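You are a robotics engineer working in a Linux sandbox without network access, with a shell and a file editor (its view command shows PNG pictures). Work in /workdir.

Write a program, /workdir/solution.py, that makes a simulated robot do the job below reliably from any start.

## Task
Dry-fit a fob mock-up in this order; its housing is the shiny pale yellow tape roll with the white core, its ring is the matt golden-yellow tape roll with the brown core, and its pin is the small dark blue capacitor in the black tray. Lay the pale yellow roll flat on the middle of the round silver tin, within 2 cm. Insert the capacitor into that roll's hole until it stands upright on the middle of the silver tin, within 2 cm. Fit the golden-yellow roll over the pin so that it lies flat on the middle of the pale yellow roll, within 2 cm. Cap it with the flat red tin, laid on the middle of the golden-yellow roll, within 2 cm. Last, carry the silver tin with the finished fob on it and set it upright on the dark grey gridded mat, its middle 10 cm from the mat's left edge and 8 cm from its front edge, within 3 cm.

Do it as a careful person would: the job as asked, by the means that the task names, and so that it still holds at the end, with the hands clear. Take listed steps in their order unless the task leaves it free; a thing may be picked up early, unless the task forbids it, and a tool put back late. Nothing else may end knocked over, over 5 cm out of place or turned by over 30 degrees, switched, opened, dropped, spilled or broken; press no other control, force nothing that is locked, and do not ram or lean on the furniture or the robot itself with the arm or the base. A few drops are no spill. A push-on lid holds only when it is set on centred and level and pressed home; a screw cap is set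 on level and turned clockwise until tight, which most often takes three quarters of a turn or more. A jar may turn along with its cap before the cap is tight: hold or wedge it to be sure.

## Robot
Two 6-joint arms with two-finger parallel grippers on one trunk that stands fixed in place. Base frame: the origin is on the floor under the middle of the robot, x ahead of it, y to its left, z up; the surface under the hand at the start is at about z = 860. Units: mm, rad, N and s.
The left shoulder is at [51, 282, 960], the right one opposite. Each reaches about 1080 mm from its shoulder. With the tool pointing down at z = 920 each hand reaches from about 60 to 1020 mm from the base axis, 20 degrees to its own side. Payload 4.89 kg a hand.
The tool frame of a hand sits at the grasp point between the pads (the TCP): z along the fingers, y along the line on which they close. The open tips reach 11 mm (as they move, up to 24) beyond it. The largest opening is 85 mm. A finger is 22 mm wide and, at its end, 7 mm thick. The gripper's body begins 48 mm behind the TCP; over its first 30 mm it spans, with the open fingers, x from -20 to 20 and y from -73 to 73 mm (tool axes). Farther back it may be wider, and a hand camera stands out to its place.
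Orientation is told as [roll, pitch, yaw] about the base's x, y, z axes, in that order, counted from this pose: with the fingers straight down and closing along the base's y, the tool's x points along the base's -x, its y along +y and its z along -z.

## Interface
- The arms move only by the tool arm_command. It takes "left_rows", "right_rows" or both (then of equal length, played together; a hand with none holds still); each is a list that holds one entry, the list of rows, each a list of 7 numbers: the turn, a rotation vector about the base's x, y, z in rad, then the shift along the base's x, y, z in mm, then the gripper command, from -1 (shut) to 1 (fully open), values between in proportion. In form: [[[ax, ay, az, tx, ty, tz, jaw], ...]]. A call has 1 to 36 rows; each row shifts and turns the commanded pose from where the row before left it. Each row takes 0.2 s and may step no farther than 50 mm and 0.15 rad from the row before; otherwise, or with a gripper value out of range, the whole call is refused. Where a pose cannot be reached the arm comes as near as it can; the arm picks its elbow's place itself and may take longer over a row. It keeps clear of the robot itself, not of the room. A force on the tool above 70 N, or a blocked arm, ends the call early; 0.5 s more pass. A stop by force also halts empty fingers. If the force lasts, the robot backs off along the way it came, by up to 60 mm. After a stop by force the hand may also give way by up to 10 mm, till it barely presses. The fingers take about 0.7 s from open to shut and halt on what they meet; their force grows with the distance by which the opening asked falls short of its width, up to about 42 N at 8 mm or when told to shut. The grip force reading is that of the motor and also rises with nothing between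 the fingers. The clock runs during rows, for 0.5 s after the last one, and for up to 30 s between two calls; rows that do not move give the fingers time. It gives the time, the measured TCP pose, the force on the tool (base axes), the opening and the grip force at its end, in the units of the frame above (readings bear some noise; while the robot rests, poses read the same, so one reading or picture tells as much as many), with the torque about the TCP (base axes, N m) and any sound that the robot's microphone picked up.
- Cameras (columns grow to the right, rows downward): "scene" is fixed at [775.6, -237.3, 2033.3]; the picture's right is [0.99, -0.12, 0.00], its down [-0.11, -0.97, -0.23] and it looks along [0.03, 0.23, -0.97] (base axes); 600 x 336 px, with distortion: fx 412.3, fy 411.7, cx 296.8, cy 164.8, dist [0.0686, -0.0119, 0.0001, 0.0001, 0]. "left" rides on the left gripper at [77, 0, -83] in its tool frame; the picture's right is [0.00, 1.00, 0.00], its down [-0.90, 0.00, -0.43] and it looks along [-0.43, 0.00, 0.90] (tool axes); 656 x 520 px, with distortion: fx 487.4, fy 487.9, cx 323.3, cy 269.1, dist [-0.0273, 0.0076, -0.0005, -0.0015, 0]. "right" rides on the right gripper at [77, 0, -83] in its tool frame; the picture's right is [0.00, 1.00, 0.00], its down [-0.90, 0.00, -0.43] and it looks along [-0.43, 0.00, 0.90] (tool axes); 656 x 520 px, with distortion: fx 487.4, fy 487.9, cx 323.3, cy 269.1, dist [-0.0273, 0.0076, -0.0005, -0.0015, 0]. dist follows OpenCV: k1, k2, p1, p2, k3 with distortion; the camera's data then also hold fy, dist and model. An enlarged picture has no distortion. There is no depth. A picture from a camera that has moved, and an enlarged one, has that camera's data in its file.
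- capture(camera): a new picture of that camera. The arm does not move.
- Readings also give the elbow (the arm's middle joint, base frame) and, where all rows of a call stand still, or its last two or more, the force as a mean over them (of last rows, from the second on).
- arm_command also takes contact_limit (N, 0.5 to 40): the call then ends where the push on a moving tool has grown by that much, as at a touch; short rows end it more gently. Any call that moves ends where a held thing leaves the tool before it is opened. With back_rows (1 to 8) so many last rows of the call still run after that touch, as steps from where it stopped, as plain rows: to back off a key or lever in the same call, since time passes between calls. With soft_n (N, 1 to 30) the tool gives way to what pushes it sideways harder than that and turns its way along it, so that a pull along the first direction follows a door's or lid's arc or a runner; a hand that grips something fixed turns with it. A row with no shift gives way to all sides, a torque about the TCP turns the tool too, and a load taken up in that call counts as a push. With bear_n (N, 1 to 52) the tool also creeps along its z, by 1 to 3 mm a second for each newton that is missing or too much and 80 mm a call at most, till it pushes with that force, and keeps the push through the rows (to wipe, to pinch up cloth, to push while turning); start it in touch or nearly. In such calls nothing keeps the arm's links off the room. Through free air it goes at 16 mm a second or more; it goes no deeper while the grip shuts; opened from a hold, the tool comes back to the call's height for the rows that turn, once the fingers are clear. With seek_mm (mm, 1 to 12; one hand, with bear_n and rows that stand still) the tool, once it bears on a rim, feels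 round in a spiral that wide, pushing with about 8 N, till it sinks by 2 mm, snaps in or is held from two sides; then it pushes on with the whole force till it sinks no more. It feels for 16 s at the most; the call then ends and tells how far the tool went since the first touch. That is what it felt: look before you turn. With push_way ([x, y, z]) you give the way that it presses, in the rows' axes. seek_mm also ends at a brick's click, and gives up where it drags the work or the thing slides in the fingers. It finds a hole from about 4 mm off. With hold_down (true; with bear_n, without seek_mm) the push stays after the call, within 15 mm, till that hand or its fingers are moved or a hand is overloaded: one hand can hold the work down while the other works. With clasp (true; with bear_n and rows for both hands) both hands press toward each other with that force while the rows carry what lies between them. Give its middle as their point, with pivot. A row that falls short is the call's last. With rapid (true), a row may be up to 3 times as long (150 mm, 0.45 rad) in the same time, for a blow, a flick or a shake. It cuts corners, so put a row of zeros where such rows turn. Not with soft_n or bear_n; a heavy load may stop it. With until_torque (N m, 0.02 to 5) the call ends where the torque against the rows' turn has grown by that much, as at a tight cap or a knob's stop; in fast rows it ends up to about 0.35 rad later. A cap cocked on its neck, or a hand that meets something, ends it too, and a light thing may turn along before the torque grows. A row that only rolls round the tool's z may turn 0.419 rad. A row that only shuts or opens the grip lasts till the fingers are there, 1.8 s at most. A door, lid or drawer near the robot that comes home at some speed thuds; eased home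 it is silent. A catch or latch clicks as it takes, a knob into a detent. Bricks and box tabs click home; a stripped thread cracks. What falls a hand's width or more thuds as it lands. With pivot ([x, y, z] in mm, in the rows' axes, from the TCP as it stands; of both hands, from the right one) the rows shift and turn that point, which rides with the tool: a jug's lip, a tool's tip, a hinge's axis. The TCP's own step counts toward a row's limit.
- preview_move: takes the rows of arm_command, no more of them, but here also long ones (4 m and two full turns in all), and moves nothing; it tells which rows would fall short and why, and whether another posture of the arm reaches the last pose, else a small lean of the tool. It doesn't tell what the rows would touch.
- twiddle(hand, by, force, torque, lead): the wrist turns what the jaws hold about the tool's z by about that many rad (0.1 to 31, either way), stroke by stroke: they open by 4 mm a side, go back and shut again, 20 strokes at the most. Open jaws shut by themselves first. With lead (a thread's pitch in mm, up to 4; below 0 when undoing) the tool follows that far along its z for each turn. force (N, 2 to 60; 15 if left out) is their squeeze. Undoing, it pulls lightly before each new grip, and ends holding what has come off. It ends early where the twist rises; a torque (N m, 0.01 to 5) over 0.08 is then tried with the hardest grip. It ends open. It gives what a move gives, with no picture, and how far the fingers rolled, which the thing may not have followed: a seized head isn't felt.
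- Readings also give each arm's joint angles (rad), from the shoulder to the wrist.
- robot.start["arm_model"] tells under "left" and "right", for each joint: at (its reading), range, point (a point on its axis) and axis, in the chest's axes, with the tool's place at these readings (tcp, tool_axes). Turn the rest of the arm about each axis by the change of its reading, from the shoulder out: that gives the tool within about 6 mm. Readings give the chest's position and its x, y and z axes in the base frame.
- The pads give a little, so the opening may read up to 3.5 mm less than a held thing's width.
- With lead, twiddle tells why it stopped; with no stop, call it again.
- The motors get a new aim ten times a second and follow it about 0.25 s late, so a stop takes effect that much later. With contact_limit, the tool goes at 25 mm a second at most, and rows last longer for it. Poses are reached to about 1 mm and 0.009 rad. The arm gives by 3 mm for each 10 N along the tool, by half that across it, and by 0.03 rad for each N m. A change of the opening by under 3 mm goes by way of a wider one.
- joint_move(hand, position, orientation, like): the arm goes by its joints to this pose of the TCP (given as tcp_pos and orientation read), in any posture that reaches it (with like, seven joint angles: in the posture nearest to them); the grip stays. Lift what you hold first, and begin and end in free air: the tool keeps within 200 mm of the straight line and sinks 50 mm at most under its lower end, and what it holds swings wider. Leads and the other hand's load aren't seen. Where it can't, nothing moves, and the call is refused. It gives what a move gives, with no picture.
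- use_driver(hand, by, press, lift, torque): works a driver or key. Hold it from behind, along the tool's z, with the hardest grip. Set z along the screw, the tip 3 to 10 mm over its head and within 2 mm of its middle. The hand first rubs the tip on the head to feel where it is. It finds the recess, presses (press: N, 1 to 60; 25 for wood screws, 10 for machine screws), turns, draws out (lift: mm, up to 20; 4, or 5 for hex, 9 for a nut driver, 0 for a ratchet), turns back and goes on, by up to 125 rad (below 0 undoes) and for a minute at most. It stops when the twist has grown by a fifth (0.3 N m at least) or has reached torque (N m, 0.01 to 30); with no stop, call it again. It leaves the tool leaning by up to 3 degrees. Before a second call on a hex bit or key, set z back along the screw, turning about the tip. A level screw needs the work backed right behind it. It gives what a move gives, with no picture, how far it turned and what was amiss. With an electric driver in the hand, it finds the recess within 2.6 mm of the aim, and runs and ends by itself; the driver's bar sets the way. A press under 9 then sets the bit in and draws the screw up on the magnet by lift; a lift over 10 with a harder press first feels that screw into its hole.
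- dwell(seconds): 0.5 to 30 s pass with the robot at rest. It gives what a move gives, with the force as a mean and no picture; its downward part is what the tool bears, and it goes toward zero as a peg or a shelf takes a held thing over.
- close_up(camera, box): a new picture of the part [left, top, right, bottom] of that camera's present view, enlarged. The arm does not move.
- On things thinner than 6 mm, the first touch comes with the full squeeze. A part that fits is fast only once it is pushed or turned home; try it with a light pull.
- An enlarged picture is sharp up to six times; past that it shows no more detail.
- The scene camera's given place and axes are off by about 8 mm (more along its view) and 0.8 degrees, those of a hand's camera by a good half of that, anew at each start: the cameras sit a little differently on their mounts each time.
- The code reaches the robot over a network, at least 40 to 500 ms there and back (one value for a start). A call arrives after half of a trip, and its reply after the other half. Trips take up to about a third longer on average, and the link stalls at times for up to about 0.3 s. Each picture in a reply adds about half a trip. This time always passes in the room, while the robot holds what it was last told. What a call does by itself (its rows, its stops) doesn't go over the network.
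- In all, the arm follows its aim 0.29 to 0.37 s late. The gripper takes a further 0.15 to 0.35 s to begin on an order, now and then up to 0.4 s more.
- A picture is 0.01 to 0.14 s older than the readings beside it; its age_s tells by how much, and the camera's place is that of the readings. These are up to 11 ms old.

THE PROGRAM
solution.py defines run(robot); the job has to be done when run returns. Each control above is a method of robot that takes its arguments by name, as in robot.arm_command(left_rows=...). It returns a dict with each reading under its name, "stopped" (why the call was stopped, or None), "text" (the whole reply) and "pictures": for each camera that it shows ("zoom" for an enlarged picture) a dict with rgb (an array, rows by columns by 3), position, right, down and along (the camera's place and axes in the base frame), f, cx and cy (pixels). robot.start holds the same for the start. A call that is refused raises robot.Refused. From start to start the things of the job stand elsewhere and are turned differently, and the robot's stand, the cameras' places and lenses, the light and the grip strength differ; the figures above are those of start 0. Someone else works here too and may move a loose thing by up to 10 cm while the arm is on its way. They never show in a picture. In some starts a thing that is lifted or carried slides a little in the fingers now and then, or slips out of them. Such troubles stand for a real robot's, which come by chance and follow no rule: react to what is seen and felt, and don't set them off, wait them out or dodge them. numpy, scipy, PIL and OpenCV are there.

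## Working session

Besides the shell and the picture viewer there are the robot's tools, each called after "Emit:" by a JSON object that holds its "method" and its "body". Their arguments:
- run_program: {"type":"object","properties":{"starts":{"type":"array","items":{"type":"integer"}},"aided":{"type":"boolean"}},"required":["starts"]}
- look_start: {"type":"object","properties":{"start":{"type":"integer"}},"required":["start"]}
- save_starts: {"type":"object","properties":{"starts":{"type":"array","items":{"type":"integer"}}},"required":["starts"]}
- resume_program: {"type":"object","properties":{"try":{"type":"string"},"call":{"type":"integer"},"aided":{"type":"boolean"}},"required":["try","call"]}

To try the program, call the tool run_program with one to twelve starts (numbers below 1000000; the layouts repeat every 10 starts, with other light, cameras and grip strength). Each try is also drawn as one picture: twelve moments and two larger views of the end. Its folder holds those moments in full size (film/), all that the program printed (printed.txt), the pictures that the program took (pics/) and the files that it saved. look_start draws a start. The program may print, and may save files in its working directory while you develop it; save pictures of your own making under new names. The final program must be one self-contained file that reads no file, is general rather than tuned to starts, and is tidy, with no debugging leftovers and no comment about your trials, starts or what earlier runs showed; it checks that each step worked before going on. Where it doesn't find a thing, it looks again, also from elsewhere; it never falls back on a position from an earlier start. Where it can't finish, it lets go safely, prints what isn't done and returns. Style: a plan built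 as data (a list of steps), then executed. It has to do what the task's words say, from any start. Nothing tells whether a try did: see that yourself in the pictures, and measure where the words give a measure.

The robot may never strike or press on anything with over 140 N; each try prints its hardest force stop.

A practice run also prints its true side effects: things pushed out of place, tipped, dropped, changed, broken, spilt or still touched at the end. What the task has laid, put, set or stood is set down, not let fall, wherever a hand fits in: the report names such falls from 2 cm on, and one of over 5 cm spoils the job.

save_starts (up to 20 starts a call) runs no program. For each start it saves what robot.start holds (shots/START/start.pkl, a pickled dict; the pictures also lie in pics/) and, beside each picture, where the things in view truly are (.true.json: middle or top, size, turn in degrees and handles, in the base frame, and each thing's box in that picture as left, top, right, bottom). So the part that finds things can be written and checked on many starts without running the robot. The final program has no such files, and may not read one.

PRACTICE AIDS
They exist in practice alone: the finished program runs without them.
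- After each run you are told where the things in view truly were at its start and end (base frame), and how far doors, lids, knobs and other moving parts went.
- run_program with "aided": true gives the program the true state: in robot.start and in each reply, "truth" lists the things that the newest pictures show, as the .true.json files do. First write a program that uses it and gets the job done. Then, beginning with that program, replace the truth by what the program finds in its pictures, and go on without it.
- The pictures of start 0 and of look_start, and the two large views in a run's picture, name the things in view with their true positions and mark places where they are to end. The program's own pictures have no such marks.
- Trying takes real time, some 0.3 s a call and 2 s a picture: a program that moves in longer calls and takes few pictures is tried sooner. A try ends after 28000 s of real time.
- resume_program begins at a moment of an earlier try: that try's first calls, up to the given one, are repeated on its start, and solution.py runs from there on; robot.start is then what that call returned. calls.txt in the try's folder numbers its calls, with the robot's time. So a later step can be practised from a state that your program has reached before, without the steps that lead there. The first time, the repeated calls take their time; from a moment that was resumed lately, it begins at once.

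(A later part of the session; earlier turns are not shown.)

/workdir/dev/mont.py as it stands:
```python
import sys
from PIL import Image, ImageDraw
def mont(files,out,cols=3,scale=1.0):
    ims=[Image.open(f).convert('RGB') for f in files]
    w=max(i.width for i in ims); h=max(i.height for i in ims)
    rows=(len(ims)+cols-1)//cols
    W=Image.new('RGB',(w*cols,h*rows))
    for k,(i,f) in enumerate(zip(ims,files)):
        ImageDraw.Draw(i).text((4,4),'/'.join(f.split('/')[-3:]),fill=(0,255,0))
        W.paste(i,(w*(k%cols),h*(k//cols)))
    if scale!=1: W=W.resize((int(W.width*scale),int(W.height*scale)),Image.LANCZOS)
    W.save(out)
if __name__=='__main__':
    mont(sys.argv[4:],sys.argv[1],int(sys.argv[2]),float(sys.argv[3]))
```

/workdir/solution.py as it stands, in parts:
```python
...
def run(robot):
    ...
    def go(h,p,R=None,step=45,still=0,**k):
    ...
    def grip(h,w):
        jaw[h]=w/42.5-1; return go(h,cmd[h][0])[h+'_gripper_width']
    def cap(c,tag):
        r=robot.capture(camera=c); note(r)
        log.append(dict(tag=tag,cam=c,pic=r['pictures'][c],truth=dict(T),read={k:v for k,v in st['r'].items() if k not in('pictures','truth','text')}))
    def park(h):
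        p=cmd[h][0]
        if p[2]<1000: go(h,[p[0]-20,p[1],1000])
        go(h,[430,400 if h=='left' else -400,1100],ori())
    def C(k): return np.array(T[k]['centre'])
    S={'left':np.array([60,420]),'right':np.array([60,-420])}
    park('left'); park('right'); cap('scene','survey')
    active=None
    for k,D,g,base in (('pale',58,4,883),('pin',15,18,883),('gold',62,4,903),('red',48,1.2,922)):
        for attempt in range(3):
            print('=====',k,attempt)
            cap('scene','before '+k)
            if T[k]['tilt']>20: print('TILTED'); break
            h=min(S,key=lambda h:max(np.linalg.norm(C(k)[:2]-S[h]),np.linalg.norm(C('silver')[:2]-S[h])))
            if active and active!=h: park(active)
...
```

```bash
cd /workdir; sed -e 's/stopped in row[^"]*\["/["/' -e 's/the force on the tool changed.*/TOUCH/' -e 's/ None \[\]//' -e 's/\] \[[-0-9., ]*\] w/] w/' runs/003_start0/printed.txt | cut -c1-200 | head -130
```

```text
      truth pale [757.0, 125.0, 870.0] 0 -82.0
      truth silver [713.0, 26.0, 871.0] 0 -83.0
      truth pin [720.0, 280.0, 879.0] 0 -90.0
      truth gold [620.0, -93.0, 869.0] 0 167.0
      truth red [700.0, -290.0, 864.0] 0 -90.0
      truth mat [1044.0, -87.0, 861.0] 0 -90.0
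      truth lid [700.0, -290.0, 867.0] 0 -90.0
      truth tray [720.0, 280.0, 871.0] 0 -90.0
1.8 left [ 430.  400. 1100.] err [-0.1 -1.5 -0.7] w 85.0 0.0 F [-0.1, 0.0, 0.2]
3.9 right [ 430. -400. 1100.] err [-0.2  1.8  1.9] w 85.3 0.0 F [0.3, 0.4, 0.3]
===== pale 0
8.3 left [742. 125. 985.] err [-0.3  1.6  1.2] w 85.0 0.1 F [0.6, 0.3, 0.2]
10.8 left [757. 125. 925.] err [-0.2  1.3  0.7] w 85.0 0.1 F [-0.9, 0.3, -0.4]
13.7 left [757.  125.  883.3] err [0.3 0.2 1.1] w 85.0 0.0 F [0.1, -0.5, 0.1]
16.3 left [757.  125.  883.3] err [0.3 0.2 1.3] w 57.2 42.4 F [-0.1, 0.4, 2.0]
      truth pale [757.0, 125.0, 870.0] 0 -81.0
18.2 left [757.  125.  923.3] err [0.8 0.3 1.4] w 57.2 41.8 F [0.6, 0.3, -0.5]
      truth pale [758.0, 125.0, 910.0] 0 -81.0
19.7 left [743.5  94.5 923.3] err [1.2 0.4 0.8] w 57.2 41.7 F [0.6, -0.1, -0.9]
      truth pale [744.0, 95.0, 910.0] 0 -81.0
20.8 left [743.5  94.5 923.3] err [1.1 0.5 0.8] w 57.2 41.6 F [0.6, -0.6, -1.2]
22.5 left [713.   26.  923.3] err [1.1 1.7 1.2] w 57.2 41.8 F [0.7, 0.5, -0.2]
      truth pale [714.0, 28.0, 910.0] 0 -81.0
23.8 left [712.   24.  923.3] err [0.7 0.8 0.6] w 57.2 41.6 F [-0.5, 0.2, -0.1]
      truth pale [712.0, 25.0, 909.0] 0 -81.0
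26.7 left [712.   24.  901.3] err [ 0.5 -0.1  6.1] w 57.2 41.9 F [-0.2, 0.4, 0.2] ["stopped in row 11 (left hand): TOUCH
      truth pale [712.0, 24.0, 893.0] 0 -81.0
28.5 left [712.   24.  907.4] err [ 0.5 -0.1  0. ] w 73.7 0.0 F [1.4, 0.6, 0.5]
30.1 left [712.  24. 958.] err [-0.2  0.2  1. ] w 73.7 0.0 F [0.8, -0.3, 0.8]
31.6 left [712.  24. 958.] err [-0.3  0.   0.5] w 85.1 0.0 F [-0.4, 0.3, 0.3]
===== pin 0
34.2 left [705. 280. 985.] err [-0.1  0.5 -0.1] w 39.4 0.0 F [1.3, -0.5, 0.3]
35.8 left [720. 280. 929.] err [-1.6  0.2 -1. ] w 39.4 0.1 F [1.0, 0.1, -0.2]
37.9 left [720.  280.  906.2] err [-0.1  0.1 -0.2] w 39.4 0.1 F [0.9, -0.2, -0.7]
39.8 left [720.  280.  906.2] err [-0.1  0.1 -0.1] w 15.2 41.8 F [0.0, -0.6, -0.2]
      truth pin [720.0, 280.0, 880.0] 1 -90.0
41.5 left [720.  280.  942.2] err [0.  0.9 0.6] w 15.2 42.2 F [-0.5, -0.4, 0.7]
      truth pin [720.0, 281.0, 916.0] 1 -90.0
44.3 left [715.1 101.  942.2] err [ 0.  -0.2  0.7] w 15.2 41.7 F [0.5, 0.2, -0.5]
      truth pin [715.0, 101.0, 914.0] 0 -90.0
45.3 left [715.1 101.  942.2] err [ 0.1 -0.2  0.8] w 15.2 42.0 F [-0.6, -0.2, 0.3]
      truth pin [715.0, 101.0, 915.0] 0 -90.0
47.1 left [713.   26.  942.2] err [-1.2  0.8  0.2] w 15.2 42.1 F [0.2, -0.2, 0.3]
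      truth pale [709.0, -19.0, 884.0] 33 -80.0
      truth pin [712.0, 27.0, 914.0] 0 -90.0
      truth pin [712.0, 26.0, 914.0] 0 -90.0
48.5 left [714.   26.  942.2] err [-1.4  0.1  0. ] w 15.2 41.9 F [0.5, -0.1, 0.5]
      truth pin [713.0, 26.0, 914.0] 0 -90.0
51.2 left [714.   26.  920.2] err [-0.2  0.9  6.8] w 15.2 41.5 F [0.1, 0.0, 0.1] ["stopped in row 10 (left hand): TOUCH
      truth pin [714.0, 27.0, 898.0] 0 -90.0
52.9 left [714.  26. 927.] err [-0.2  0.9  0. ] w 20.3 0.0 F [-0.2, -0.9, 0.0]
54.4 left [714.  26. 958.] err [ 0.9  0.9 -0.6] w 20.3 0.0 F [0.2, -0.6, -0.1]
56.5 left [714.  26. 958.] err [ 0.9  0.9 -0.6] w 85.5 0.1 F [-0.4, 0.0, 0.1]
===== gold 0
58.6 left [605. -93. 985.] err [ 0.9 -0.7 -2.5] w 85.5 0.1 F [-0.3, -0.2, 0.9]
60.2 left [620. -93. 925.] err [-0.1 -0.3 -1.4] w 85.5 0.1 F [0.0, 0.6, 0.4]
63.1 left [620.  -93.  882.4] err [-0.5  0.9  0.4] w 85.5 0.1 F [0.3, 0.6, 0.3]
65.7 left [620.  -93.  882.4] err [-0.6  0.9  0.5] w 59.8 42.2 F [0.2, 0.1, -1.0]
      truth gold [620.0, -92.0, 870.0] 0 166.0
67.7 left [620.  -93.  922.4] err [0.  0.2 0.6] w 59.8 41.2 F [0.0, -0.1, 0.1]
      truth gold [621.0, -93.0, 909.0] 0 166.0
      truth gold [621.0, -93.0, 910.0] 0 166.0
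69.7 left [666.8 -33.1 922.4] err [ 0.8  0.1 -1.1] w 59.8 41.3 F [-0.3, 0.5, 0.1]
      truth pale [707.0, -20.0, 885.0] 35 -80.0
      truth gold [668.0, -33.0, 908.0] 0 166.0
70.7 left [666.8 -33.1 940.4] err [ 1.7  0.5 -0.9] w 59.8 41.3 F [-0.1, 0.0, 0.3]
      truth pale [709.0, -20.0, 884.0] 33 -81.0
      truth gold [669.0, -33.0, 926.0] 0 166.0
72.4 left [713.   26.  940.4] err [0.  0.4 0.2] w 59.8 41.5 F [0.1, 0.2, 0.1]
      truth gold [714.0, 26.0, 927.0] 0 166.0
      truth gold [714.0, 27.0, 927.0] 0 166.0
73.7 left [712.   25.  940.4] err [-0.3  0.5 -0.1] w 59.8 41.4 F [-0.2, 0.5, -0.5]
      truth gold [712.0, 26.0, 927.0] 0 166.0
76.1 left [712.   25.  920.4] err [0.7 0.  9.4] w 59.8 41.8 F [0.8, -0.3, 0.1] ["stopped in row 9 (left hand): TOUCH
      truth pale [709.0, -21.0, 884.0] 31 -81.0
      truth gold [713.0, 25.0, 916.0] 0 166.0
78.0 left [712.   25.  929.7] err [-0.4  0.  -0.3] w 78.0 0.1 F [-0.3, -0.3, 0.1]
      truth pale [706.0, -40.0, 870.0] 0 -79.0
      truth pin [714.0, 23.0, 898.0] 0 -88.0
      truth gold [710.0, 17.0, 892.0] 0 162.0
79.7 left [712.  25. 978.] err [0.6 0.3 0.3] w 78.0 0.0 F [0.8, -0.2, 0.0]
81.2 left [712.  25. 978.] err [0.6 0.3 0.3] w 85.2 0.0 F [-0.4, 0.3, 0.0]
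===== red 0
82.8 left [ 692.   25. 1000.] err [ 0.5 -0.4  0.6] w 85.2 0.0 F [-0.3, 0.2, 0.2]
86.0 left [ 430.  400. 1100.] err [-0.8  0.7  1.3] w 85.2 0.1 F [0.6, -0.3, -0.5]
89.2 right [ 685. -290.  985.] err [-0.8  2.3  3.1] w 73.2 0.0 F [0.0, 0.4, 0.1]
91.8 right [ 700. -290.  925.] err [0.4 2.  1.2] w 73.2 0.0 F [0.4, 0.3, 0.6]
94.7 right [ 700.  -290.   882.5] err [-0.9  1.4  2.7] w 73.2 0.1 F [-0.1, 0.8, -0.1]
97.3 right [ 700.  -290.   882.5] err [-0.9  1.4  3. ] w 46.5 41.4 F [0.5, -0.3, 0.1]
      truth red [700.0, -289.0, 864.0] 0 -90.0
      truth lid [700.0, -289.0, 867.0] 0 -90.0
99.3 right [ 700.  -290.   922.5] err [0.  2.3 3.1] w 46.5 41.2 F [0.4, -0.3, 0.9]
      truth red [701.0, -288.0, 904.0] 0 -90.0
      truth lid [701.0, -288.0, 907.0] 0 -90.0
102.4 right [709.9 -48.9 922.5] err [-0.3  1.4  2.3] w 46.5 41.5 F [0.1, -0.4, -0.9]
      truth red [710.0, -47.0, 904.0] 0 -90.0
      truth lid [710.0, -47.0, 906.0] 0 -90.0
103.7 right [709.9 -48.9 959.5] err [-1.5  1.5  2.6] w 46.5 41.7 F [-0.2, 0.3, 0.4]
      truth red [709.0, -47.0, 941.0] 0 -90.0
      truth lid [709.0, -47.0, 943.0] 0 -90.0
105.4 right [713.   26.  959.5] err [0.4 1.7 2.4] w 46.5 41.5 F [1.0, -0.3, -0.3]
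      truth red [714.0, 28.0, 941.0] 0 -90.0
      truth lid [714.0, 28.0, 943.0] 0 -90.0
106.7 right [712.   24.  959.5] err [-0.1  1.8  2.2] w 46.5 41.9 F [1.1, -1.0, 0.4]
      truth red [713.0, 26.0, 940.0] 0 -90.0
      truth lid [713.0, 26.0, 943.0] 0 -90.0
109.5 right [712.   24.  939.5] err [-0.5  0.9  2.1] w 46.5 41.9 F [0.4, 0.3, -0.5]
      truth red [712.0, 25.0, 921.0] 0 -90.0
      truth lid [712.0, 25.0, 923.0] 0 -90.0
111.5 right [712.   24.  939.5] err [-0.4  0.8  2.1] w 64.1 0.1 F [-0.6, -0.1, -0.4]
      truth red [641.0, 30.0, 864.0] 0 -83.0
      truth lid [641.0, 30.0, 867.0] 0 -83.0
113.1 right [712.  24. 997.] err [-1.3  1.3  2. ] w 64.1 0.0 F [0.0, 0.4, -0.1]
114.6 right [712.  24. 997.] err [-1.4  1.3  2.2] w 85.2 0.1 F [-0.2, 0.3, 0.1]
===== carry
115.9 right [ 692.   24. 1000.] err [-1.7  0.4  1.6] w 85.2 0.0 F [-0.8, -0.2, 0.8]
119.2 right [ 430. -400. 1100.] err [1.1 1.1 2.7] w 85.2 0.1 F [-0.7, 0.7, -0.9]
123.3 left [ 711.8   32.5 1032. ] err [ 0.2  1.2 -0.3] w 85.2 0.0 F [-0.3, 0.1, -0.1]
124.8 left [711.8  32.5 967. ] err [0.5 1.1 0.3] w 85.2 0.1 F [0.9, 0.9, 0.0]
129.3 left [711.8  32.5 882. ] err [-0.4  1.3  1.9] w 85.2 1.2 F [0.6, 0.6, 4.7]
      truth red [641.0, 30.0, 864.0] 1 -83.0
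      truth lid [642.0, 30.0, 867.0] 1 -83.0
clock: 129.3
left_tcp_pos: [711.4, 33.8, 883.9]
left_orientation: [0.002, 0.965, 1.749]
left_wrist_force: [0.6, 0.6, 4.7]
left_wrist_torque: [-0.07, 0.16, 0.0]
left_gripper_width: 85.2
left_grasp_force: 1.2
left_joint angles: [0.091, 0.716, 0.0, 1.703, 2.78, 0.654, 2.016]
```

View /workdir/runs/003_start0/film.png

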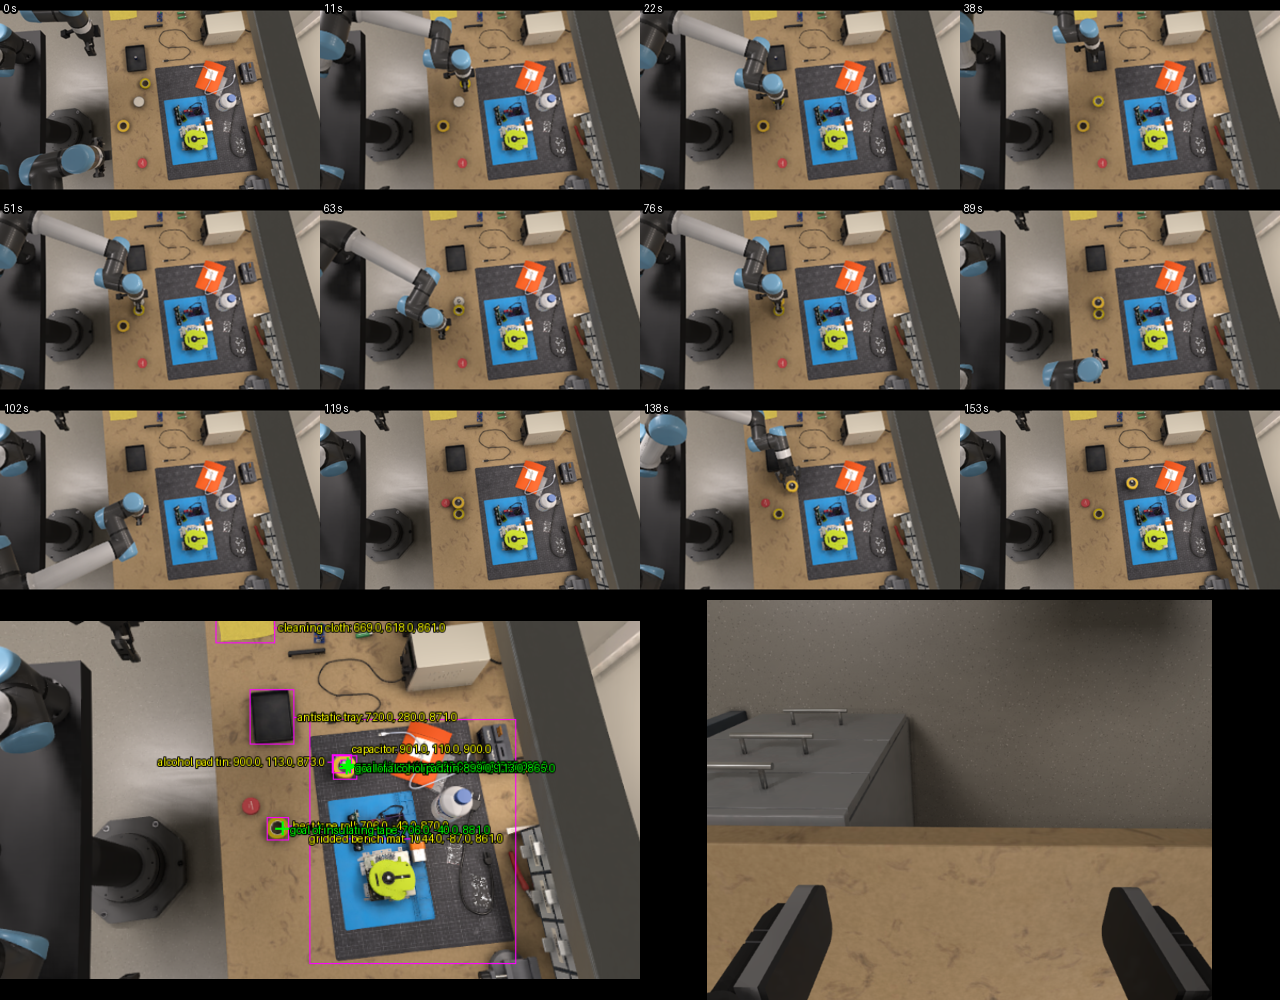

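```bash
cd /workdir; cat > dev/show.sh <<'EOF'
sed -e 's/stopped in row[^"]*\["/["/' -e 's/the force on the tool changed.*/TOUCH/' -e 's/ None \[\]//' -e 's/\] \[[-0-9., ]*\] w/] w/' $1/printed.txt | cut -c1-220
EOF
sh dev/show.sh runs/003_start7 | grep -A28 "===== red"; python3 - <<'EOF'
import pickle,glob
L=pickle.load(open('/workdir/runs/003_start7/log.pkl','rb'))
F=sorted(f for f in glob.glob('/workdir/runs/003_start7/pics/*.png') if '/000_' not in f)
import sys; sys.path.insert(0,'/workdir/dev')
from mont import mont
mont([f for l,f in zip(L,F) if l['tag'] in ('around red','gripped red','lifted red','lifted pale','over pale','lifted pin','over gold','tilt hover','tilt around')],'/tmp/a.png',3,.75)
EOF
```

```text
===== red 0
84.5 right [ 735. -340.  985.] err [-1.3  0.3 -0.7] w 73.2 0.1 F [0.3, -0.6, 0.4]
85.6 right [ 750. -340.  925.] err [-2.1  2.3 -1.8] w 73.2 0.1 F [1.2, -0.1, -0.4]
88.2 right [ 750.  -340.   882.5] err [-1.4  2.4 -0.3] w 73.2 0.1 F [-0.3, -1.4, 0.4]
90.5 right [ 750.  -340.   882.5] err [-1.3  1.8  2.3] w 46.6 38.6 F [-0.8, 0.0, 5.2] None ['heard: pop']
      truth red [750.0, -338.0, 864.0] 0 -90.0
      truth lid [750.0, -338.0, 868.0] 0 -90.0
92.0 right [ 750.  -340.   922.5] err [-2.2  0.9  0.7] w 46.6 38.4 F [0.7, 1.0, 0.4]
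      truth lid [749.0, -339.0, 907.0] 0 -90.0
94.2 right [ 766.3 -181.6  922.5] err [-2.2  2.5 -0.7] w 46.6 38.5 F [0.1, 0.4, 0.8]
      truth lid [766.0, -179.0, 905.0] 0 -90.0
95.3 right [ 766.3 -181.6  959.5] err [-1.2  3.1  0.1] w 46.6 38.6 F [0.6, 0.3, 0.1]
      truth lid [767.0, -179.0, 943.0] 0 -90.0
96.8 right [ 774.  -107.   959.5] err [-1.1  3.5  1.1] w 46.6 38.6 F [-0.3, 0.7, -0.1]
      truth lid [774.0, -104.0, 944.0] 0 -90.0
99.0 right [798.  124.  959.5] err [ -8.2 -29.3  -0.4] w 46.6 38.6 F [0.7, 0.3, -0.4]
      truth lid [792.0, 95.0, 942.0] 0 -90.0
101.7 right [798.  124.  939.5] err [ -6.2 -28.6  -0.7] w 46.6 38.8 F [-0.4, -0.3, 0.5]
      truth lid [793.0, 96.0, 922.0] 0 -90.0
103.2 right [798.  124.  939.5] err [ -6.2 -28.5  -0.6] w 64.0 0.0 F [-0.3, 0.1, -1.0]
      truth lid [793.0, 97.0, 863.0] 0 -90.0
104.3 right [798. 124. 997.] err [ -7.  -28.4 -37.4] w 64.0 0.0 F [0.3, -0.3, -0.5]
105.6 right [798. 124. 997.] err [ -7.  -28.4 -37.4] w 84.9 0.0 F [0.7, 0.1, 0.2]
===== carry
106.6 right [ 778.  124. 1000.] err [ -7.2 -27.8 -37.2] w 84.9 0.2 F [-0.1, -0.5, 0.1]
110.3 right [ 430. -400. 1100.] err [ -6.7 -29.8 -38.8] w 84.9 0.1 F [0.0, -0.4, 1.2]
113.9 left [ 772.8 -100.5 1032. ] err [-1.9 -0.6 -2.8] w 85.2 0.1 F [-1.1, -0.1, 0.1]
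115.1 left [ 772.8 -100.5  967. ] err [-1.4  0.6 -2.4] w 85.2 0.1 F [0.6, 0.2, 0.1]
119.3 left [ 772.8 -100.5  882. ] err [ 0.7  1.4 -1.9] w 85.2 0.0 F [-0.3, 0.2, 0.1]
```

View /tmp/a.png

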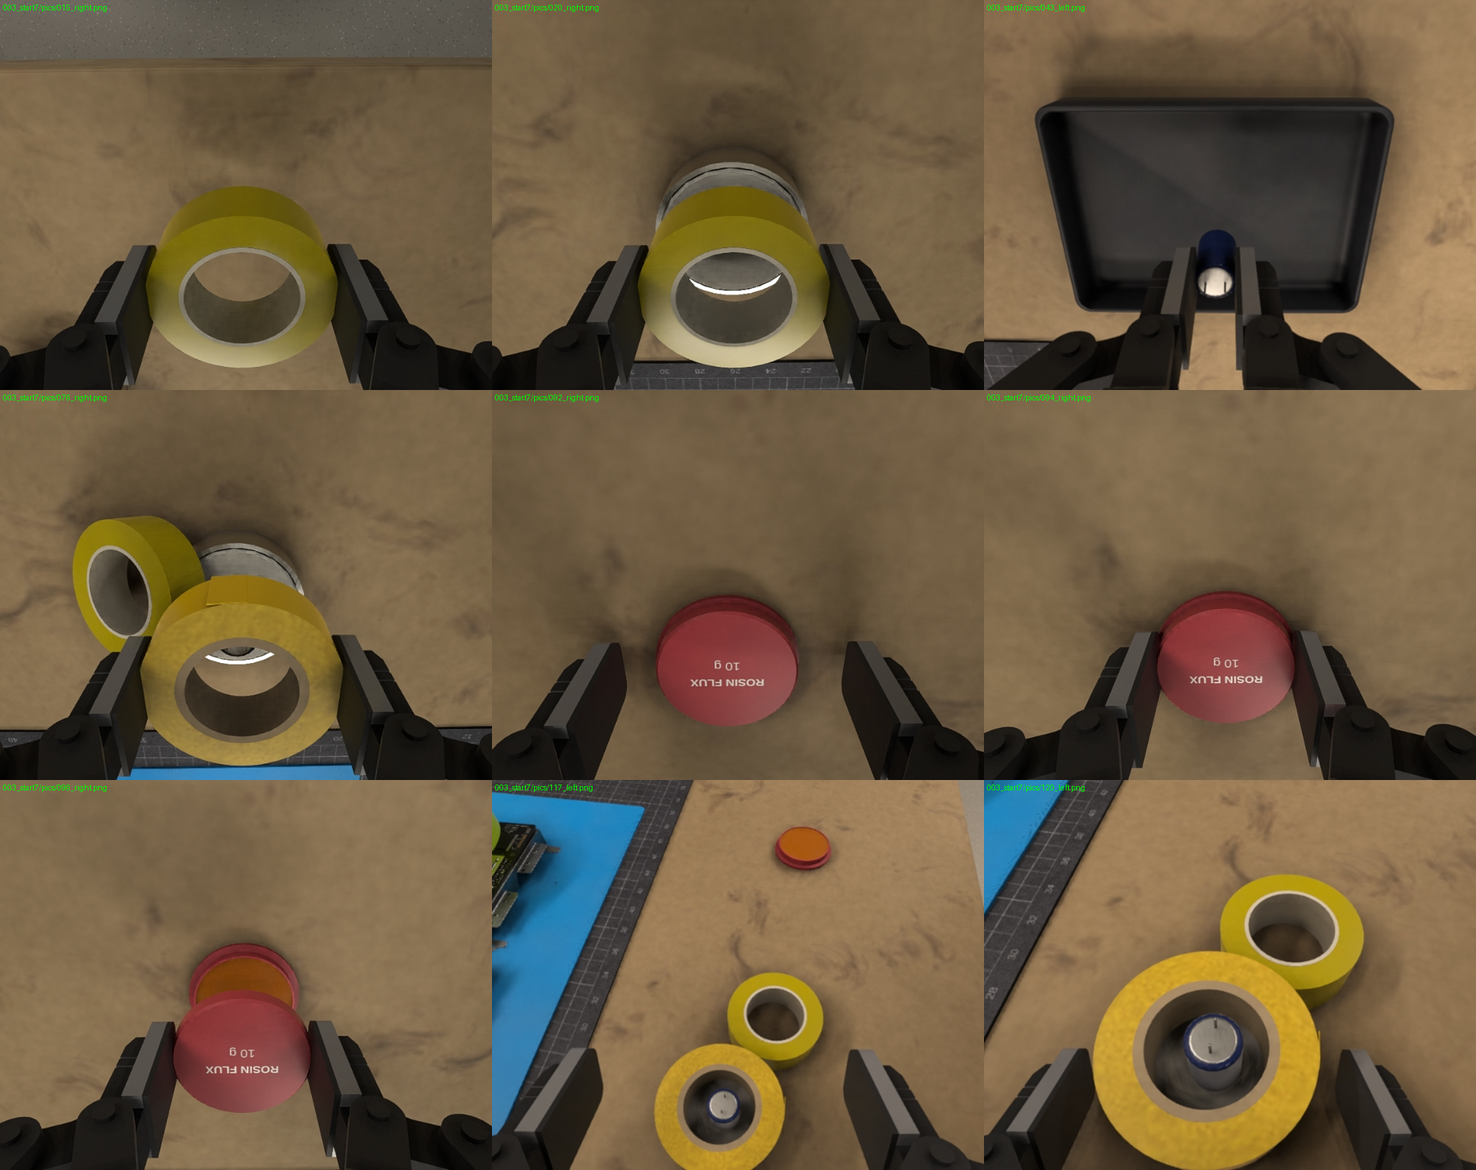

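```bash
cd /workdir; cp solution.py dev/aided1.py; python3 - <<'EOF'
s=open('dev/aided1.py').read()
head=s[:s.index("    park('left'); park('right')")]
open('dev/head.py','w').write(head)
open('solution.py','w').write(head+'''
    h='right'; cap('scene','s'); c=C('red')
    def exact(p):
        for _ in range(3):
            e=np.array(p)-st['r'][h+'_tcp_pos']
            if np.linalg.norm(e)<.6: break
            go(h,cmd[h][0]+e,step=8)
    jaw[h]=56/42.5-1
    go(h,[c[0],c[1],920]); cap(h,'x')
    for g,ws in ((4.8,(43,0)),(0.4,(46,45,44)),(1.6,(46,45,44)),(2.7,(46,45,44)),(0.4,(42,0)),(1.6,(42,0)),(2.7,(42,0))):
        print('=====',g,ws)
        c=C('red'); exact([c[0],c[1],860+g+21.3])
        for w in ws: grip(h,w)
        p=cmd[h][0]
        go(h,p+[0,0,12],step=6); go(h,p-[0,0,4],step=2,contact_limit=3)
        if C('lid')[2]-C('red')[2]>3.5: go(h,cmd[h][0]-[0,0,8],step=1,contact_limit=20)
        grip(h,56)
    go(h,[c[0],c[1],950])
''')
EOF
```

```text
(no output)
```

Emit:
{"method": "run_program", "body": {"starts": [7,1], "aided": true}}

```text
start 7: the program ran to its end; ended at 80 s after 60 calls; force stops 0; side effects: none; picture: runs/004_start7/film.png
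truly, at the start (base frame, mm): heat tape roll middle [661.0, -10.0, 870.0], turned 64.0 degrees; alcohol pad tin middle [774.0, -107.0, 871.0], turned 55.0 degrees; capacitor middle [770.0, 230.0, 879.0], turned -90.0 degrees; insulating tape middle [628.0, -211.0, 869.0], turned -74.0 degrees; flux tin middle [750.0, -340.0, 864.0], turned -90.0 degrees; gridded bench mat middle [1094.0, -137.0, 861.0], turned -90.0 degrees; antistatic tray middle [770.0, 230.0, 871.0], turned -90.0 degrees; flux tin lid middle [750.0, -340.0, 867.0], turned -90.0 degrees; supply lead plug middle [938.0, 200.0, 863.0], turned -90.0 degrees
truly, at the end (base frame, mm): heat tape roll middle [661.0, -10.0, 870.0], turned 64.0 degrees; alcohol pad tin middle [774.0, -107.0, 871.0], turned 55.0 degrees; capacitor middle [770.0, 230.0, 879.0], turned -90.0 degrees; insulating tape middle [628.0, -211.0, 869.0], turned -74.0 degrees; flux tin middle [751.0, -339.0, 864.0], turned -89.0 degrees; gridded bench mat middle [1094.0, -137.0, 861.0], turned -90.0 degrees; flux tin lid middle [751.0, -339.0, 868.0], turned -90.0 degrees; card loader board middle [990.0, -263.0, 882.0], turned -88.0 degrees; disc hub middle [1020.0, -253.0, 919.0], turned to -0.0 degrees (shut 0.0, open 360.0); fine screwdriver middle [871.0, -576.0, 865.0], turned 92.0 degrees; fine screwdriver middle [888.0, -580.0, 865.0], turned 90.0 degrees; antistatic tray middle [770.0, 230.0, 871.0], turned -90.0 degrees; perforated steel shield middle [1023.0, -240.0, 871.0], turned -90.0 degrees; printed drive tray middle [1030.0, -255.0, 897.0], turned -90.0 degrees; four-port controller board middle [976.0, -124.0, 882.0], turned -90.0 degrees; fine screwdriver middle [905.0, -584.0, 865.0], turned 88.0 degrees
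truly, parts that move: disc hub turns from 0 (shut) to 360 (open) degrees: -0 at the start, -0 to -0 on the way, -0 at the end
ght [ 750.6 -340.4  879.9] err [-0.2 -0.3  4.7] [0.0, -0.004, 0.0] w 46.1 37.0 F [0.1, 0.7, 0.4] stopped in row 8 (right hand): the force on the tool changed by as much as was asked; the commanded pose now lies on the row's line, as far along as the tool got ["stopped in row 8 (right hand): the force on the tool changed by as much as was asked; the commanded pose now lies on the row's line, as far along as the tool got"]
      truth lid [751.0, -340.0, 869.0] 0 -90.0
64.9 right [ 750.6 -340.4  876.6] err [-0.1  0.   7.6] [0.0, -0.007, 0.0] w 46.1 37.3 F [-3.1, 0.7, 14.3] None []
      truth red [751.0, -340.0, 864.0] 0 -90.0
66.6 right [ 750.6 -340.4  876.6] err [-0.  -0.3  7. ] [0.0, -0.004, 0.0] w 56.1 0.1 F [-0.4, 0.4, 0.0] None []
      truth lid [751.0, -340.0, 868.0] 0 -90.0
===== 2.7 (42, 0)
67.5 right [ 751.  -339.7  877. ] err [-0.3 -0.7  2.6] [0.0, -0.004, 0.0] w 56.1 0.0 F [-1.2, 1.0, 5.2] None []
68.4 right [ 751.3 -339.3  881.4] err [-0.6 -1.1  0.2] [0.0, -0.004, 0.0] w 56.1 0.1 F [-0.1, 1.2, -0.1] None []
69.3 right [ 751.6 -338.9  883.8] err [-0.3 -0.7  1.1] [0.0, -0.004, 0.0] w 56.1 0.1 F [0.1, 0.3, 0.1] None []
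70.6 right [ 751.6 -338.9  883.8] err [-0.3 -0.7  1.1] [0.0, -0.004, 0.0] w 46.5 13.4 F [0.7, -0.1, -0.4] None []
      truth red [751.0, -340.0, 864.0] 0 -89.0
71.9 right [ 751.6 -338.9  883.8] err [-0.3 -0.7  1.1] [0.0, -0.004, 0.0] w 46.5 37.4 F [0.0, -0.3, -0.3] None []
73.0 right [ 751.6 -338.9  895.8] err [-1.3  0.   0.4] [0.0, -0.004, 0.0] w 46.5 36.5 F [-0.3, -0.2, -0.1] None []
      truth lid [750.0, -339.0, 879.0] 0 -90.0
75.1 right [ 751.6 -338.9  879.8] err [-0.8 -0.3  5.2] [0.0, -0.004, 0.0] w 46.5 37.0 F [0.4, 1.2, 1.3] stopped in row 8 (right hand): the force on the tool changed by as much as was asked; the commanded pose now lies on the row's line, as far along as the tool got ["stopped in row 8 (right hand): the force on the tool changed by as much as was asked; the commanded pose now lies on the row's line, as far along as the tool got"]
      truth red [751.0, -339.0, 864.0] 0 -89.0
      truth lid [750.0, -339.0, 868.0] 0 -90.0
77.4 right [ 751.6 -338.9  877. ] err [-0.3  0.1  7.6] [-0.002, -0.009, 0.0] w 46.5 36.6 F [-0.9, -2.0, 16.3] None []
      truth lid [751.0, -339.0, 868.0] 0 -90.0
79.3 right [ 751.6 -338.9  877. ] err [-0.3  0.2  6.7] [-0.003, -0.009, 0.0] w 56.2 0.0 F [-0.6, 0.4, 0.6] None []
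80.4 right [ 751. -340.  950.] err [-1.3 -1.2 -0.9] [0.002, -0.002, 0.0] w 56.2 0.1 F [-0.9, 0.0, 0.7] None []

start 1: the program ran to its end; ended at 84 s after 60 calls; force stops 0; side effects: none; picture: runs/004_start1/film.png
truly, at the start (base frame, mm): heat tape roll middle [565.0, -156.0, 870.0], turned -150.0 degrees; alcohol pad tin middle [673.0, 64.0, 871.0], turned 13.0 degrees; capacitor middle [670.0, 280.0, 879.0], turned -90.0 degrees; insulating tape middle [549.0, -54.0, 869.0], turned -105.0 degrees; flux tin middle [650.0, -290.0, 864.0], turned -90.0 degrees; gridded bench mat middle [994.0, -87.0, 861.0], turned -90.0 degrees; flux tin lid middle [650.0, -290.0, 867.0], turned -90.0 degrees; antistatic tray middle [670.0, 280.0, 871.0], turned -90.0 degrees; card adapter middle [892.0, -204.0, 909.0], turned -88.0 degrees; card loader board middle [890.0, -213.0, 882.0], turned -88.0 degrees; disc hub middle [920.0, -203.0, 919.0], turned to -0.0 degrees (shut 0.0, open 360.0); fine screwdriver middle [771.0, -526.0, 865.0], turned 92.0 degrees; printed drive tray middle [930.0, -205.0, 897.0], turned -90.0 degrees; fine screwdriver middle [788.0, -530.0, 865.0], turned 90.0 degrees; perforated steel shield middle [923.0, -190.0, 871.0], turned -90.0 degrees; fine screwdriver middle [805.0, -534.0, 865.0], turned 88.0 degrees
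truly, at the end (base frame, mm): heat tape roll middle [565.0, -156.0, 870.0], turned -150.0 degrees; alcohol pad tin middle [673.0, 64.0, 871.0], turned 13.0 degrees; capacitor middle [670.0, 280.0, 879.0], turned -90.0 degrees; insulating tape middle [549.0, -54.0, 869.0], turned -105.0 degrees; flux tin middle [650.0, -290.0, 864.0], turned -90.0 degrees; gridded bench mat middle [994.0, -87.0, 861.0], turned -90.0 degrees; flux tin lid middle [650.0, -289.0, 868.0], turned -90.0 degrees; card loader board middle [890.0, -213.0, 882.0], turned -88.0 degrees; disc hub middle [920.0, -203.0, 919.0], turned to -0.0 degrees (shut 0.0, open 360.0); perforated steel shield middle [923.0, -190.0, 871.0], turned -90.0 degrees; printed drive tray middle [930.0, -205.0, 897.0], turned -90.0 degrees; four-port controller board middle [876.0, -74.0, 882.0], turned -90.0 degrees; silicone soldering mat middle [914.0, -147.0, 864.0], turned -89.0 degrees; antistatic tray middle [670.0, 280.0, 871.0], turned -90.0 degrees; printed fan bracket middle [950.0, -51.0, 890.0], turned -94.0 degrees; fan rotor middle [964.0, -62.0, 893.0], turned to 0.0 degrees (shut 0.0, open 360.0)
truly, parts that move: disc hub turns from 0 (shut) to 360 (open) degrees: -0 at the start, -0 to -0 on the way, -0 at the end; fan rotor turns from 0 (shut) to 360 (open) degrees: 0 at the start, 0 to 0 on the way, 0 at the end
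d by as much as was asked; the commanded pose now lies on the row's line, as far along as the tool got ["stopped in row 7 (right hand): the force on the tool changed by as much as was asked; the commanded pose now lies on the row's line, as far along as the tool got"]
      truth red [649.0, -290.0, 864.0] 0 -90.0
      truth lid [650.0, -290.0, 868.0] 0 -90.0
67.3 right [ 649.9 -289.5  876.9] err [ 0.4 -0.4  7.2] [0.0, -0.007, 0.0] w 46.6 28.7 F [-0.9, -1.2, 15.7] None []
      truth red [650.0, -289.0, 864.0] 0 -90.0
70.0 right [ 649.9 -289.5  876.9] err [ 0.4 -0.3  7.7] [0.0, -0.007, 0.0] w 56.3 0.0 F [-0.4, 0.2, 0.1] None []
===== 2.7 (42, 0)
71.0 right [ 649.6 -288.7  876.3] err [ 0.1 -0.2  3.4] [0.0, -0.005, 0.0] w 56.8 1.7 F [-0.6, -1.2, 7.5] None []
71.9 right [ 649.9 -288.8  880.6] err [0.5 0.4 0. ] [0.0, -0.003, 0.0] w 56.6 0.1 F [0.1, 1.2, -0.4] None []
72.9 right [ 649.5 -289.4  884. ] err [ 0.1  0.2 -0.1] [0.0, -0.005, 0.0] w 56.6 0.1 F [-0.3, 0.4, -0.1] None []
74.3 right [ 649.5 -289.4  884. ] err [0.  0.2 0.7] [0.0, -0.005, 0.0] w 46.0 14.0 F [0.3, 0.4, -0.7] None []
      truth red [649.0, -289.0, 864.0] 0 -90.0
      truth lid [650.0, -289.0, 869.0] 0 -90.0
75.4 right [ 649.5 -289.4  884. ] err [0.  0.2 0.7] [0.0, -0.005, 0.0] w 46.0 28.9 F [0.2, 0.2, 1.8] None []
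      truth red [650.0, -289.0, 864.0] 0 -90.0
76.6 right [ 649.5 -289.4  896. ] err [0.  0.2 0.2] [0.0, -0.005, 0.0] w 46.0 28.9 F [0.5, -1.5, -0.7] None []
      truth red [649.0, -289.0, 864.0] 0 -90.0
      truth lid [650.0, -289.0, 880.0] 0 -90.0
78.7 right [ 649.5 -289.4  880. ] err [-0.1  0.1  4.7] [0.0, -0.005, 0.0] w 46.0 29.1 F [-0.3, 0.1, 0.2] stopped in row 8 (right hand): the force on the tool changed by as much as was asked; the commanded pose now lies on the row's line, as far along as the tool got ["stopped in row 8 (right hand): the force on the tool changed by as much as was asked; the commanded pose now lies on the row's line, as far along as the tool got"]
      truth lid [650.0, -289.0, 869.0] 0 -90.0
81.1 right [ 649.5 -289.4  876.7] err [0.3 0.1 7.2] [0.0, -0.007, 0.0] w 46.0 28.7 F [-2.4, -0.5, 15.9] None []
      truth red [650.0, -289.0, 864.0] 0 -90.0
      truth lid [650.0, -289.0, 868.0] 0 -90.0
82.9 right [ 649.5 -289.4  876.7] err [0.4 0.1 6.7] [0.0, -0.005, 0.0] w 56.1 0.0 F [0.3, 0.0, 0.0] None []
      truth red [650.0, -290.0, 864.0] 0 -90.0
84.3 right [ 650. -289.  950.] err [1.  0.1 0.1] [0.0, 0.0, 0.0] w 56.5 0.1 F [-0.8, 0.3, -0.7] None []
```

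```bash
cd /workdir; sh dev/show.sh runs/004_start7 | sed 's/  */ /g' | tail -n +9 | head -120
```

```text
2.6 right [ 750. -340. 920.] err [-1.1 -1.2 1.5] w 56.4 0.0 F [0.7, -0.2, -0.6]
===== 4.8 (43, 0)
4.4 right [ 751.1 -338.8 884.6] err [-1.6 -0.4 0.2] w 56.4 0.0 F [-0.6, 0.8, 0.0]
5.3 right [ 751.6 -339.6 885.9] err [-1.3 0. -0.1] w 56.4 0.0 F [-0.4, 0.5, -0.6]
6.5 right [ 751.6 -339.6 885.9] err [-1.3 0. -0.1] w 46.3 8.9 F [0.3, 0.7, 0.5]
8.5 right [ 751.6 -339.6 885.9] err [-1.3 0. 0. ] w 46.3 36.6 F [-0.1, 0.4, -0.7]
9.6 right [ 751.6 -339.6 897.9] err [-1.2 -0.1 -0.7] w 46.3 36.3 F [0.4, 0.1, -0.2]
 truth red [750.0, -340.0, 875.0] 0 -90.0
 truth lid [750.0, -340.0, 878.0] 0 -90.0
11.8 right [ 751.6 -339.6 881.9] err [ 0.2 -0.4 4. ] w 46.3 36.8 F [-0.6, 0.1, 0.4] ["stopped in row 8 (right hand): TOUCH
 truth red [751.0, -340.0, 864.0] 0 -90.0
 truth lid [751.0, -340.0, 867.0] 0 -90.0
13.6 right [ 751.6 -339.6 885.9] err [ 0.2 -0.4 0. ] w 55.9 0.0 F [-0.4, 0.4, 0.6]
===== 0.4 (46, 45, 44)
14.4 right [ 750.8 -339.6 881.7] err [ 0.1 0.4 -0.1] w 55.9 0.1 F [0.7, 0.3, -0.1]
15.3 right [ 750.9 -340.4 881.8] err [ 0.1 -0.3 -0.1] w 55.9 0.1 F [0.3, -0.3, 0.0]
16.2 right [ 750.9 -339.7 881.8] err [-0.6 -0.2 0.1] w 55.9 0.0 F [-0.1, 0.3, -0.1]
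17.6 right [ 750.9 -339.7 881.8] err [-0.6 -0.2 0.1] w 47.7 4.2 F [-0.8, -0.2, 0.9]
18.9 right [ 750.9 -339.7 881.8] err [-0.6 -0.2 0.1] w 47.7 10.3 F [-1.3, 0.0, 0.3]
19.7 right [ 750.9 -339.7 881.8] err [-0.6 -0.2 0.1] w 47.7 9.8 F [-0.4, 0.2, 1.1]
20.8 right [ 750.9 -339.7 893.8] err [-0.7 -0.3 0.2] w 47.7 10.8 F [0.0, -0.4, 0.5]
 truth red [751.0, -340.0, 876.0] 0 -90.0
 truth lid [751.0, -340.0, 879.0] 0 -90.0
23.1 right [ 750.9 -339.7 877.8] err [-0.6 -0.3 4.1] w 47.7 10.2 F [0.2, -0.3, 0.2] ["stopped in row 8 (right hand): TOUCH
 truth red [751.0, -340.0, 864.0] 0 -90.0
 truth lid [751.0, -340.0, 867.0] 0 -90.0
24.4 right [ 750.9 -339.7 881.9] err [-0.6 -0.3 0. ] w 56.0 0.1 F [-0.1, -0.7, -0.5]
===== 1.6 (46, 45, 44)
25.3 right [ 751.6 -339.7 882.9] err [-0.7 0.6 -0.1] w 56.0 0.1 F [0.5, -0.2, 0.3]
26.2 right [ 751.7 -340.6 883. ] err [-0. 0. -0.1] w 56.0 0.0 F [-0.1, -1.1, -0.9]
27.1 right [ 751. -340. 883.] err [-0. -0.2 -0.1] w 56.0 0.0 F [1.0, 1.0, 1.1]
28.4 right [ 751. -340. 883.] err [-0. -0.3 0.9] w 46.3 1.1 F [-1.0, 0.4, 2.9]
30.1 right [ 751. -340. 883.] err [-0. -0.3 1.1] w 46.3 2.7 F [0.0, -0.2, 3.1]
31.4 right [ 751. -340. 883.] err [-0. -0.3 1.1] w 46.3 7.7 F [-0.5, 0.3, 1.1]
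32.5 right [ 751. -340. 895.] err [-0.6 -1.3 0. ] w 46.3 7.3 F [0.7, 0.6, -0.7]
 truth red [751.0, -341.0, 875.0] 0 -90.0
 truth lid [751.0, -341.0, 878.0] 0 -90.0
34.6 right [ 751. -340. 879.] err [-0. -0.3 5.1] w 46.3 6.9 F [0.1, 0.9, 0.6] ["stopped in row 8 (right hand): TOUCH
 truth red [752.0, -340.0, 864.0] 0 -90.0
 truth lid [752.0, -340.0, 867.0] 0 -90.0
36.0 right [ 751. -340. 884.1] err [-0. -0.3 0. ] w 56.2 0.0 F [0.2, 0.3, 0.0]
===== 2.7 (46, 45, 44)
36.9 right [ 752. -339.7 884. ] err [-0.2 0.1 -0.2] w 56.2 0.1 F [0.0, -1.0, -0.4]
38.0 right [ 752. -339.7 884. ] err [-0.2 0.1 0.1] w 46.6 1.2 F [0.3, -0.5, 0.4]
39.8 right [ 752. -339.7 884. ] err [-0.2 0.1 0.1] w 46.6 3.2 F [0.0, 0.9, 0.6]
40.9 right [ 752. -339.7 884. ] err [-0.2 0.1 0.1] w 46.6 7.0 F [-0.6, -0.3, -0.6]
42.0 right [ 752. -339.7 896. ] err [-1.1 0.8 -0.5] w 46.6 6.9 F [-0.8, 0.3, 0.8]
 truth red [751.0, -339.0, 875.0] 0 -90.0
 truth lid [751.0, -339.0, 878.0] 0 -90.0
44.2 right [ 752. -339.7 880. ] err [-0.2 0. 4.2] w 46.6 7.0 F [0.2, -0.3, -0.1] ["stopped in row 8 (right hand): TOUCH
 truth red [752.0, -340.0, 864.0] 0 -90.0
 truth lid [752.0, -340.0, 867.0] 0 -90.0
45.5 right [ 752. -339.7 884.2] err [-0.2 -0.1 0. ] w 56.2 0.0 F [-0.4, 0.4, 0.0]
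===== 0.4 (42, 0)
46.4 right [ 752.2 -339.9 881.7] err [-0.4 0.2 0.4] w 56.2 0.0 F [1.0, 0.3, 0.2]
47.6 right [ 752.2 -339.9 881.7] err [ 0.6 -0.4 2.5] w 47.0 14.9 F [-0.9, -0.2, 3.9] None ['heard: pop']
 truth lid [752.0, -340.0, 869.0] 0 -90.0
48.9 right [ 752.2 -339.9 881.7] err [0.3 0. 2.7] w 47.0 36.6 F [1.2, 0.2, 3.3]
50.0 right [ 752.2 -339.9 893.7] err [0.3 0.1 0.4] w 47.0 37.2 F [0.5, -1.1, 0.4]
 truth lid [752.0, -340.0, 878.0] 0 -90.0
51.8 right [ 752.2 -339.9 877.7] err [-0.7 -0.4 9.9] w 47.0 37.2 F [0.6, 0.2, 1.8] ["stopped in row 6 (right hand): TOUCH
 truth lid [751.0, -340.0, 872.0] 0 -90.0
53.7 right [ 752.2 -339.9 879.6] err [-0.9 -0.3 5.2] w 47.0 36.9 F [-0.4, 0.1, 2.2] ["stopped in row 7 (right hand): TOUCH
 truth red [750.0, -340.0, 864.0] 0 -90.0
 truth lid [751.0, -340.0, 869.0] 0 -90.0
55.0 right [ 752.2 -339.9 884.8] err [-0.9 -0.3 0. ] w 55.9 0.0 F [0.6, -0.6, -0.7]
 truth lid [750.0, -340.0, 868.0] 0 -90.0
===== 1.6 (42, 0)
55.9 right [ 750.9 -339.7 882.9] err [-0.6 0.4 -1. ] w 55.9 0.1 F [-1.0, -0.1, -0.6]
56.8 right [ 750.6 -340.4 883.9] err [-0.8 0. -1. ] w 55.9 0.2 F [0.1, -0.9, 0.4]
58.1 right [ 750.6 -340.4 883.9] err [-0.4 -0.1 0.5] w 46.1 13.5 F [0.2, -0.6, 3.5]
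 truth red [750.0, -341.0, 864.0] 0 -90.0
 truth lid [750.0, -341.0, 869.0] 0 -90.0
59.4 right [ 750.6 -340.4 883.9] err [-0.4 -0.1 0.8] w 46.1 36.7 F [0.5, -0.3, 2.9]
 truth red [750.0, -340.0, 864.0] 0 -90.0
60.5 right [ 750.6 -340.4 895.9] err [-0.1 -0.5 0. ] w 46.1 37.0 F [0.7, 0.6, 0.0]
 truth lid [751.0, -341.0, 880.0] 0 -90.0
62.6 right [ 750.6 -340.4 879.9] err [-0.2 -0.3 4.7] w 46.1 37.0 F [0.1, 0.7, 0.4] ["stopped in row 8 (right hand): TOUCH
 truth lid [751.0, -340.0, 869.0] 0 -90.0
64.9 right [ 750.6 -340.4 876.6] err [-0.1 0. 7.6] w 46.1 37.3 F [-3.1, 0.7, 14.3]
 truth red [751.0, -340.0, 864.0] 0 -90.0
66.6 right [ 750.6 -340.4 876.6] err [-0. -0.3 7. ] w 56.1 0.1 F [-0.4, 0.4, 0.0]
 truth lid [751.0, -340.0, 868.0] 0 -90.0
===== 2.7 (42, 0)
67.5 right [ 751. -339.7 877. ] err [-0.3 -0.7 2.6] w 56.1 0.0 F [-1.2, 1.0, 5.2]
68.4 right [ 751.3 -339.3 881.4] err [-0.6 -1.1 0.2] w 56.1 0.1 F [-0.1, 1.2, -0.1]
69.3 right [ 751.6 -338.9 883.8] err [-0.3 -0.7 1.1] w 56.1 0.1 F [0.1, 0.3, 0.1]
70.6 right [ 751.6 -338.9 883.8] err [-0.3 -0.7 1.1] w 46.5 13.4 F [0.7, -0.1, -0.4]
 truth red [751.0, -340.0, 864.0] 0 -89.0
71.9 right [ 751.6 -338.9 883.8] err [-0.3 -0.7 1.1] w 46.5 37.4 F [0.0, -0.3, -0.3]
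73.0 right [ 751.6 -338.9 895.8] err [-1.3 0. 0.4] w 46.5 36.5 F [-0.3, -0.2, -0.1]
 truth lid [750.0, -339.0, 879.0] 0 -90.0
75.1 right [ 751.6 -338.9 879.8] err [-0.8 -0.3 5.2] w 46.5 37.0 F [0.4, 1.2, 1.3] ["stopped in row 8 (right hand): TOUCH
 truth red [751.0, -339.0, 864.0] 0 -89.0
 truth lid [750.0, -339.0, 868.0] 0 -90.0
77.4 right [ 751.6 -338.9 877. ] err [-0.3 0.1 7.6] w 46.5 36.6 F [-0.9, -2.0, 16.3]
 truth lid [751.0, -339.0, 868.0] 0 -90.0
79.3 right [ 751.6 -338.9 877. ] err [-0.3 0.2 6.7] w 56.2 0.0 F [-0.6, 0.4, 0.6]
80.4 right [ 751. -340. 950.] err [-1.3 -1.2 -0.9] w 56.2 0.1 F [-0.9, 0.0, 0.7]
```

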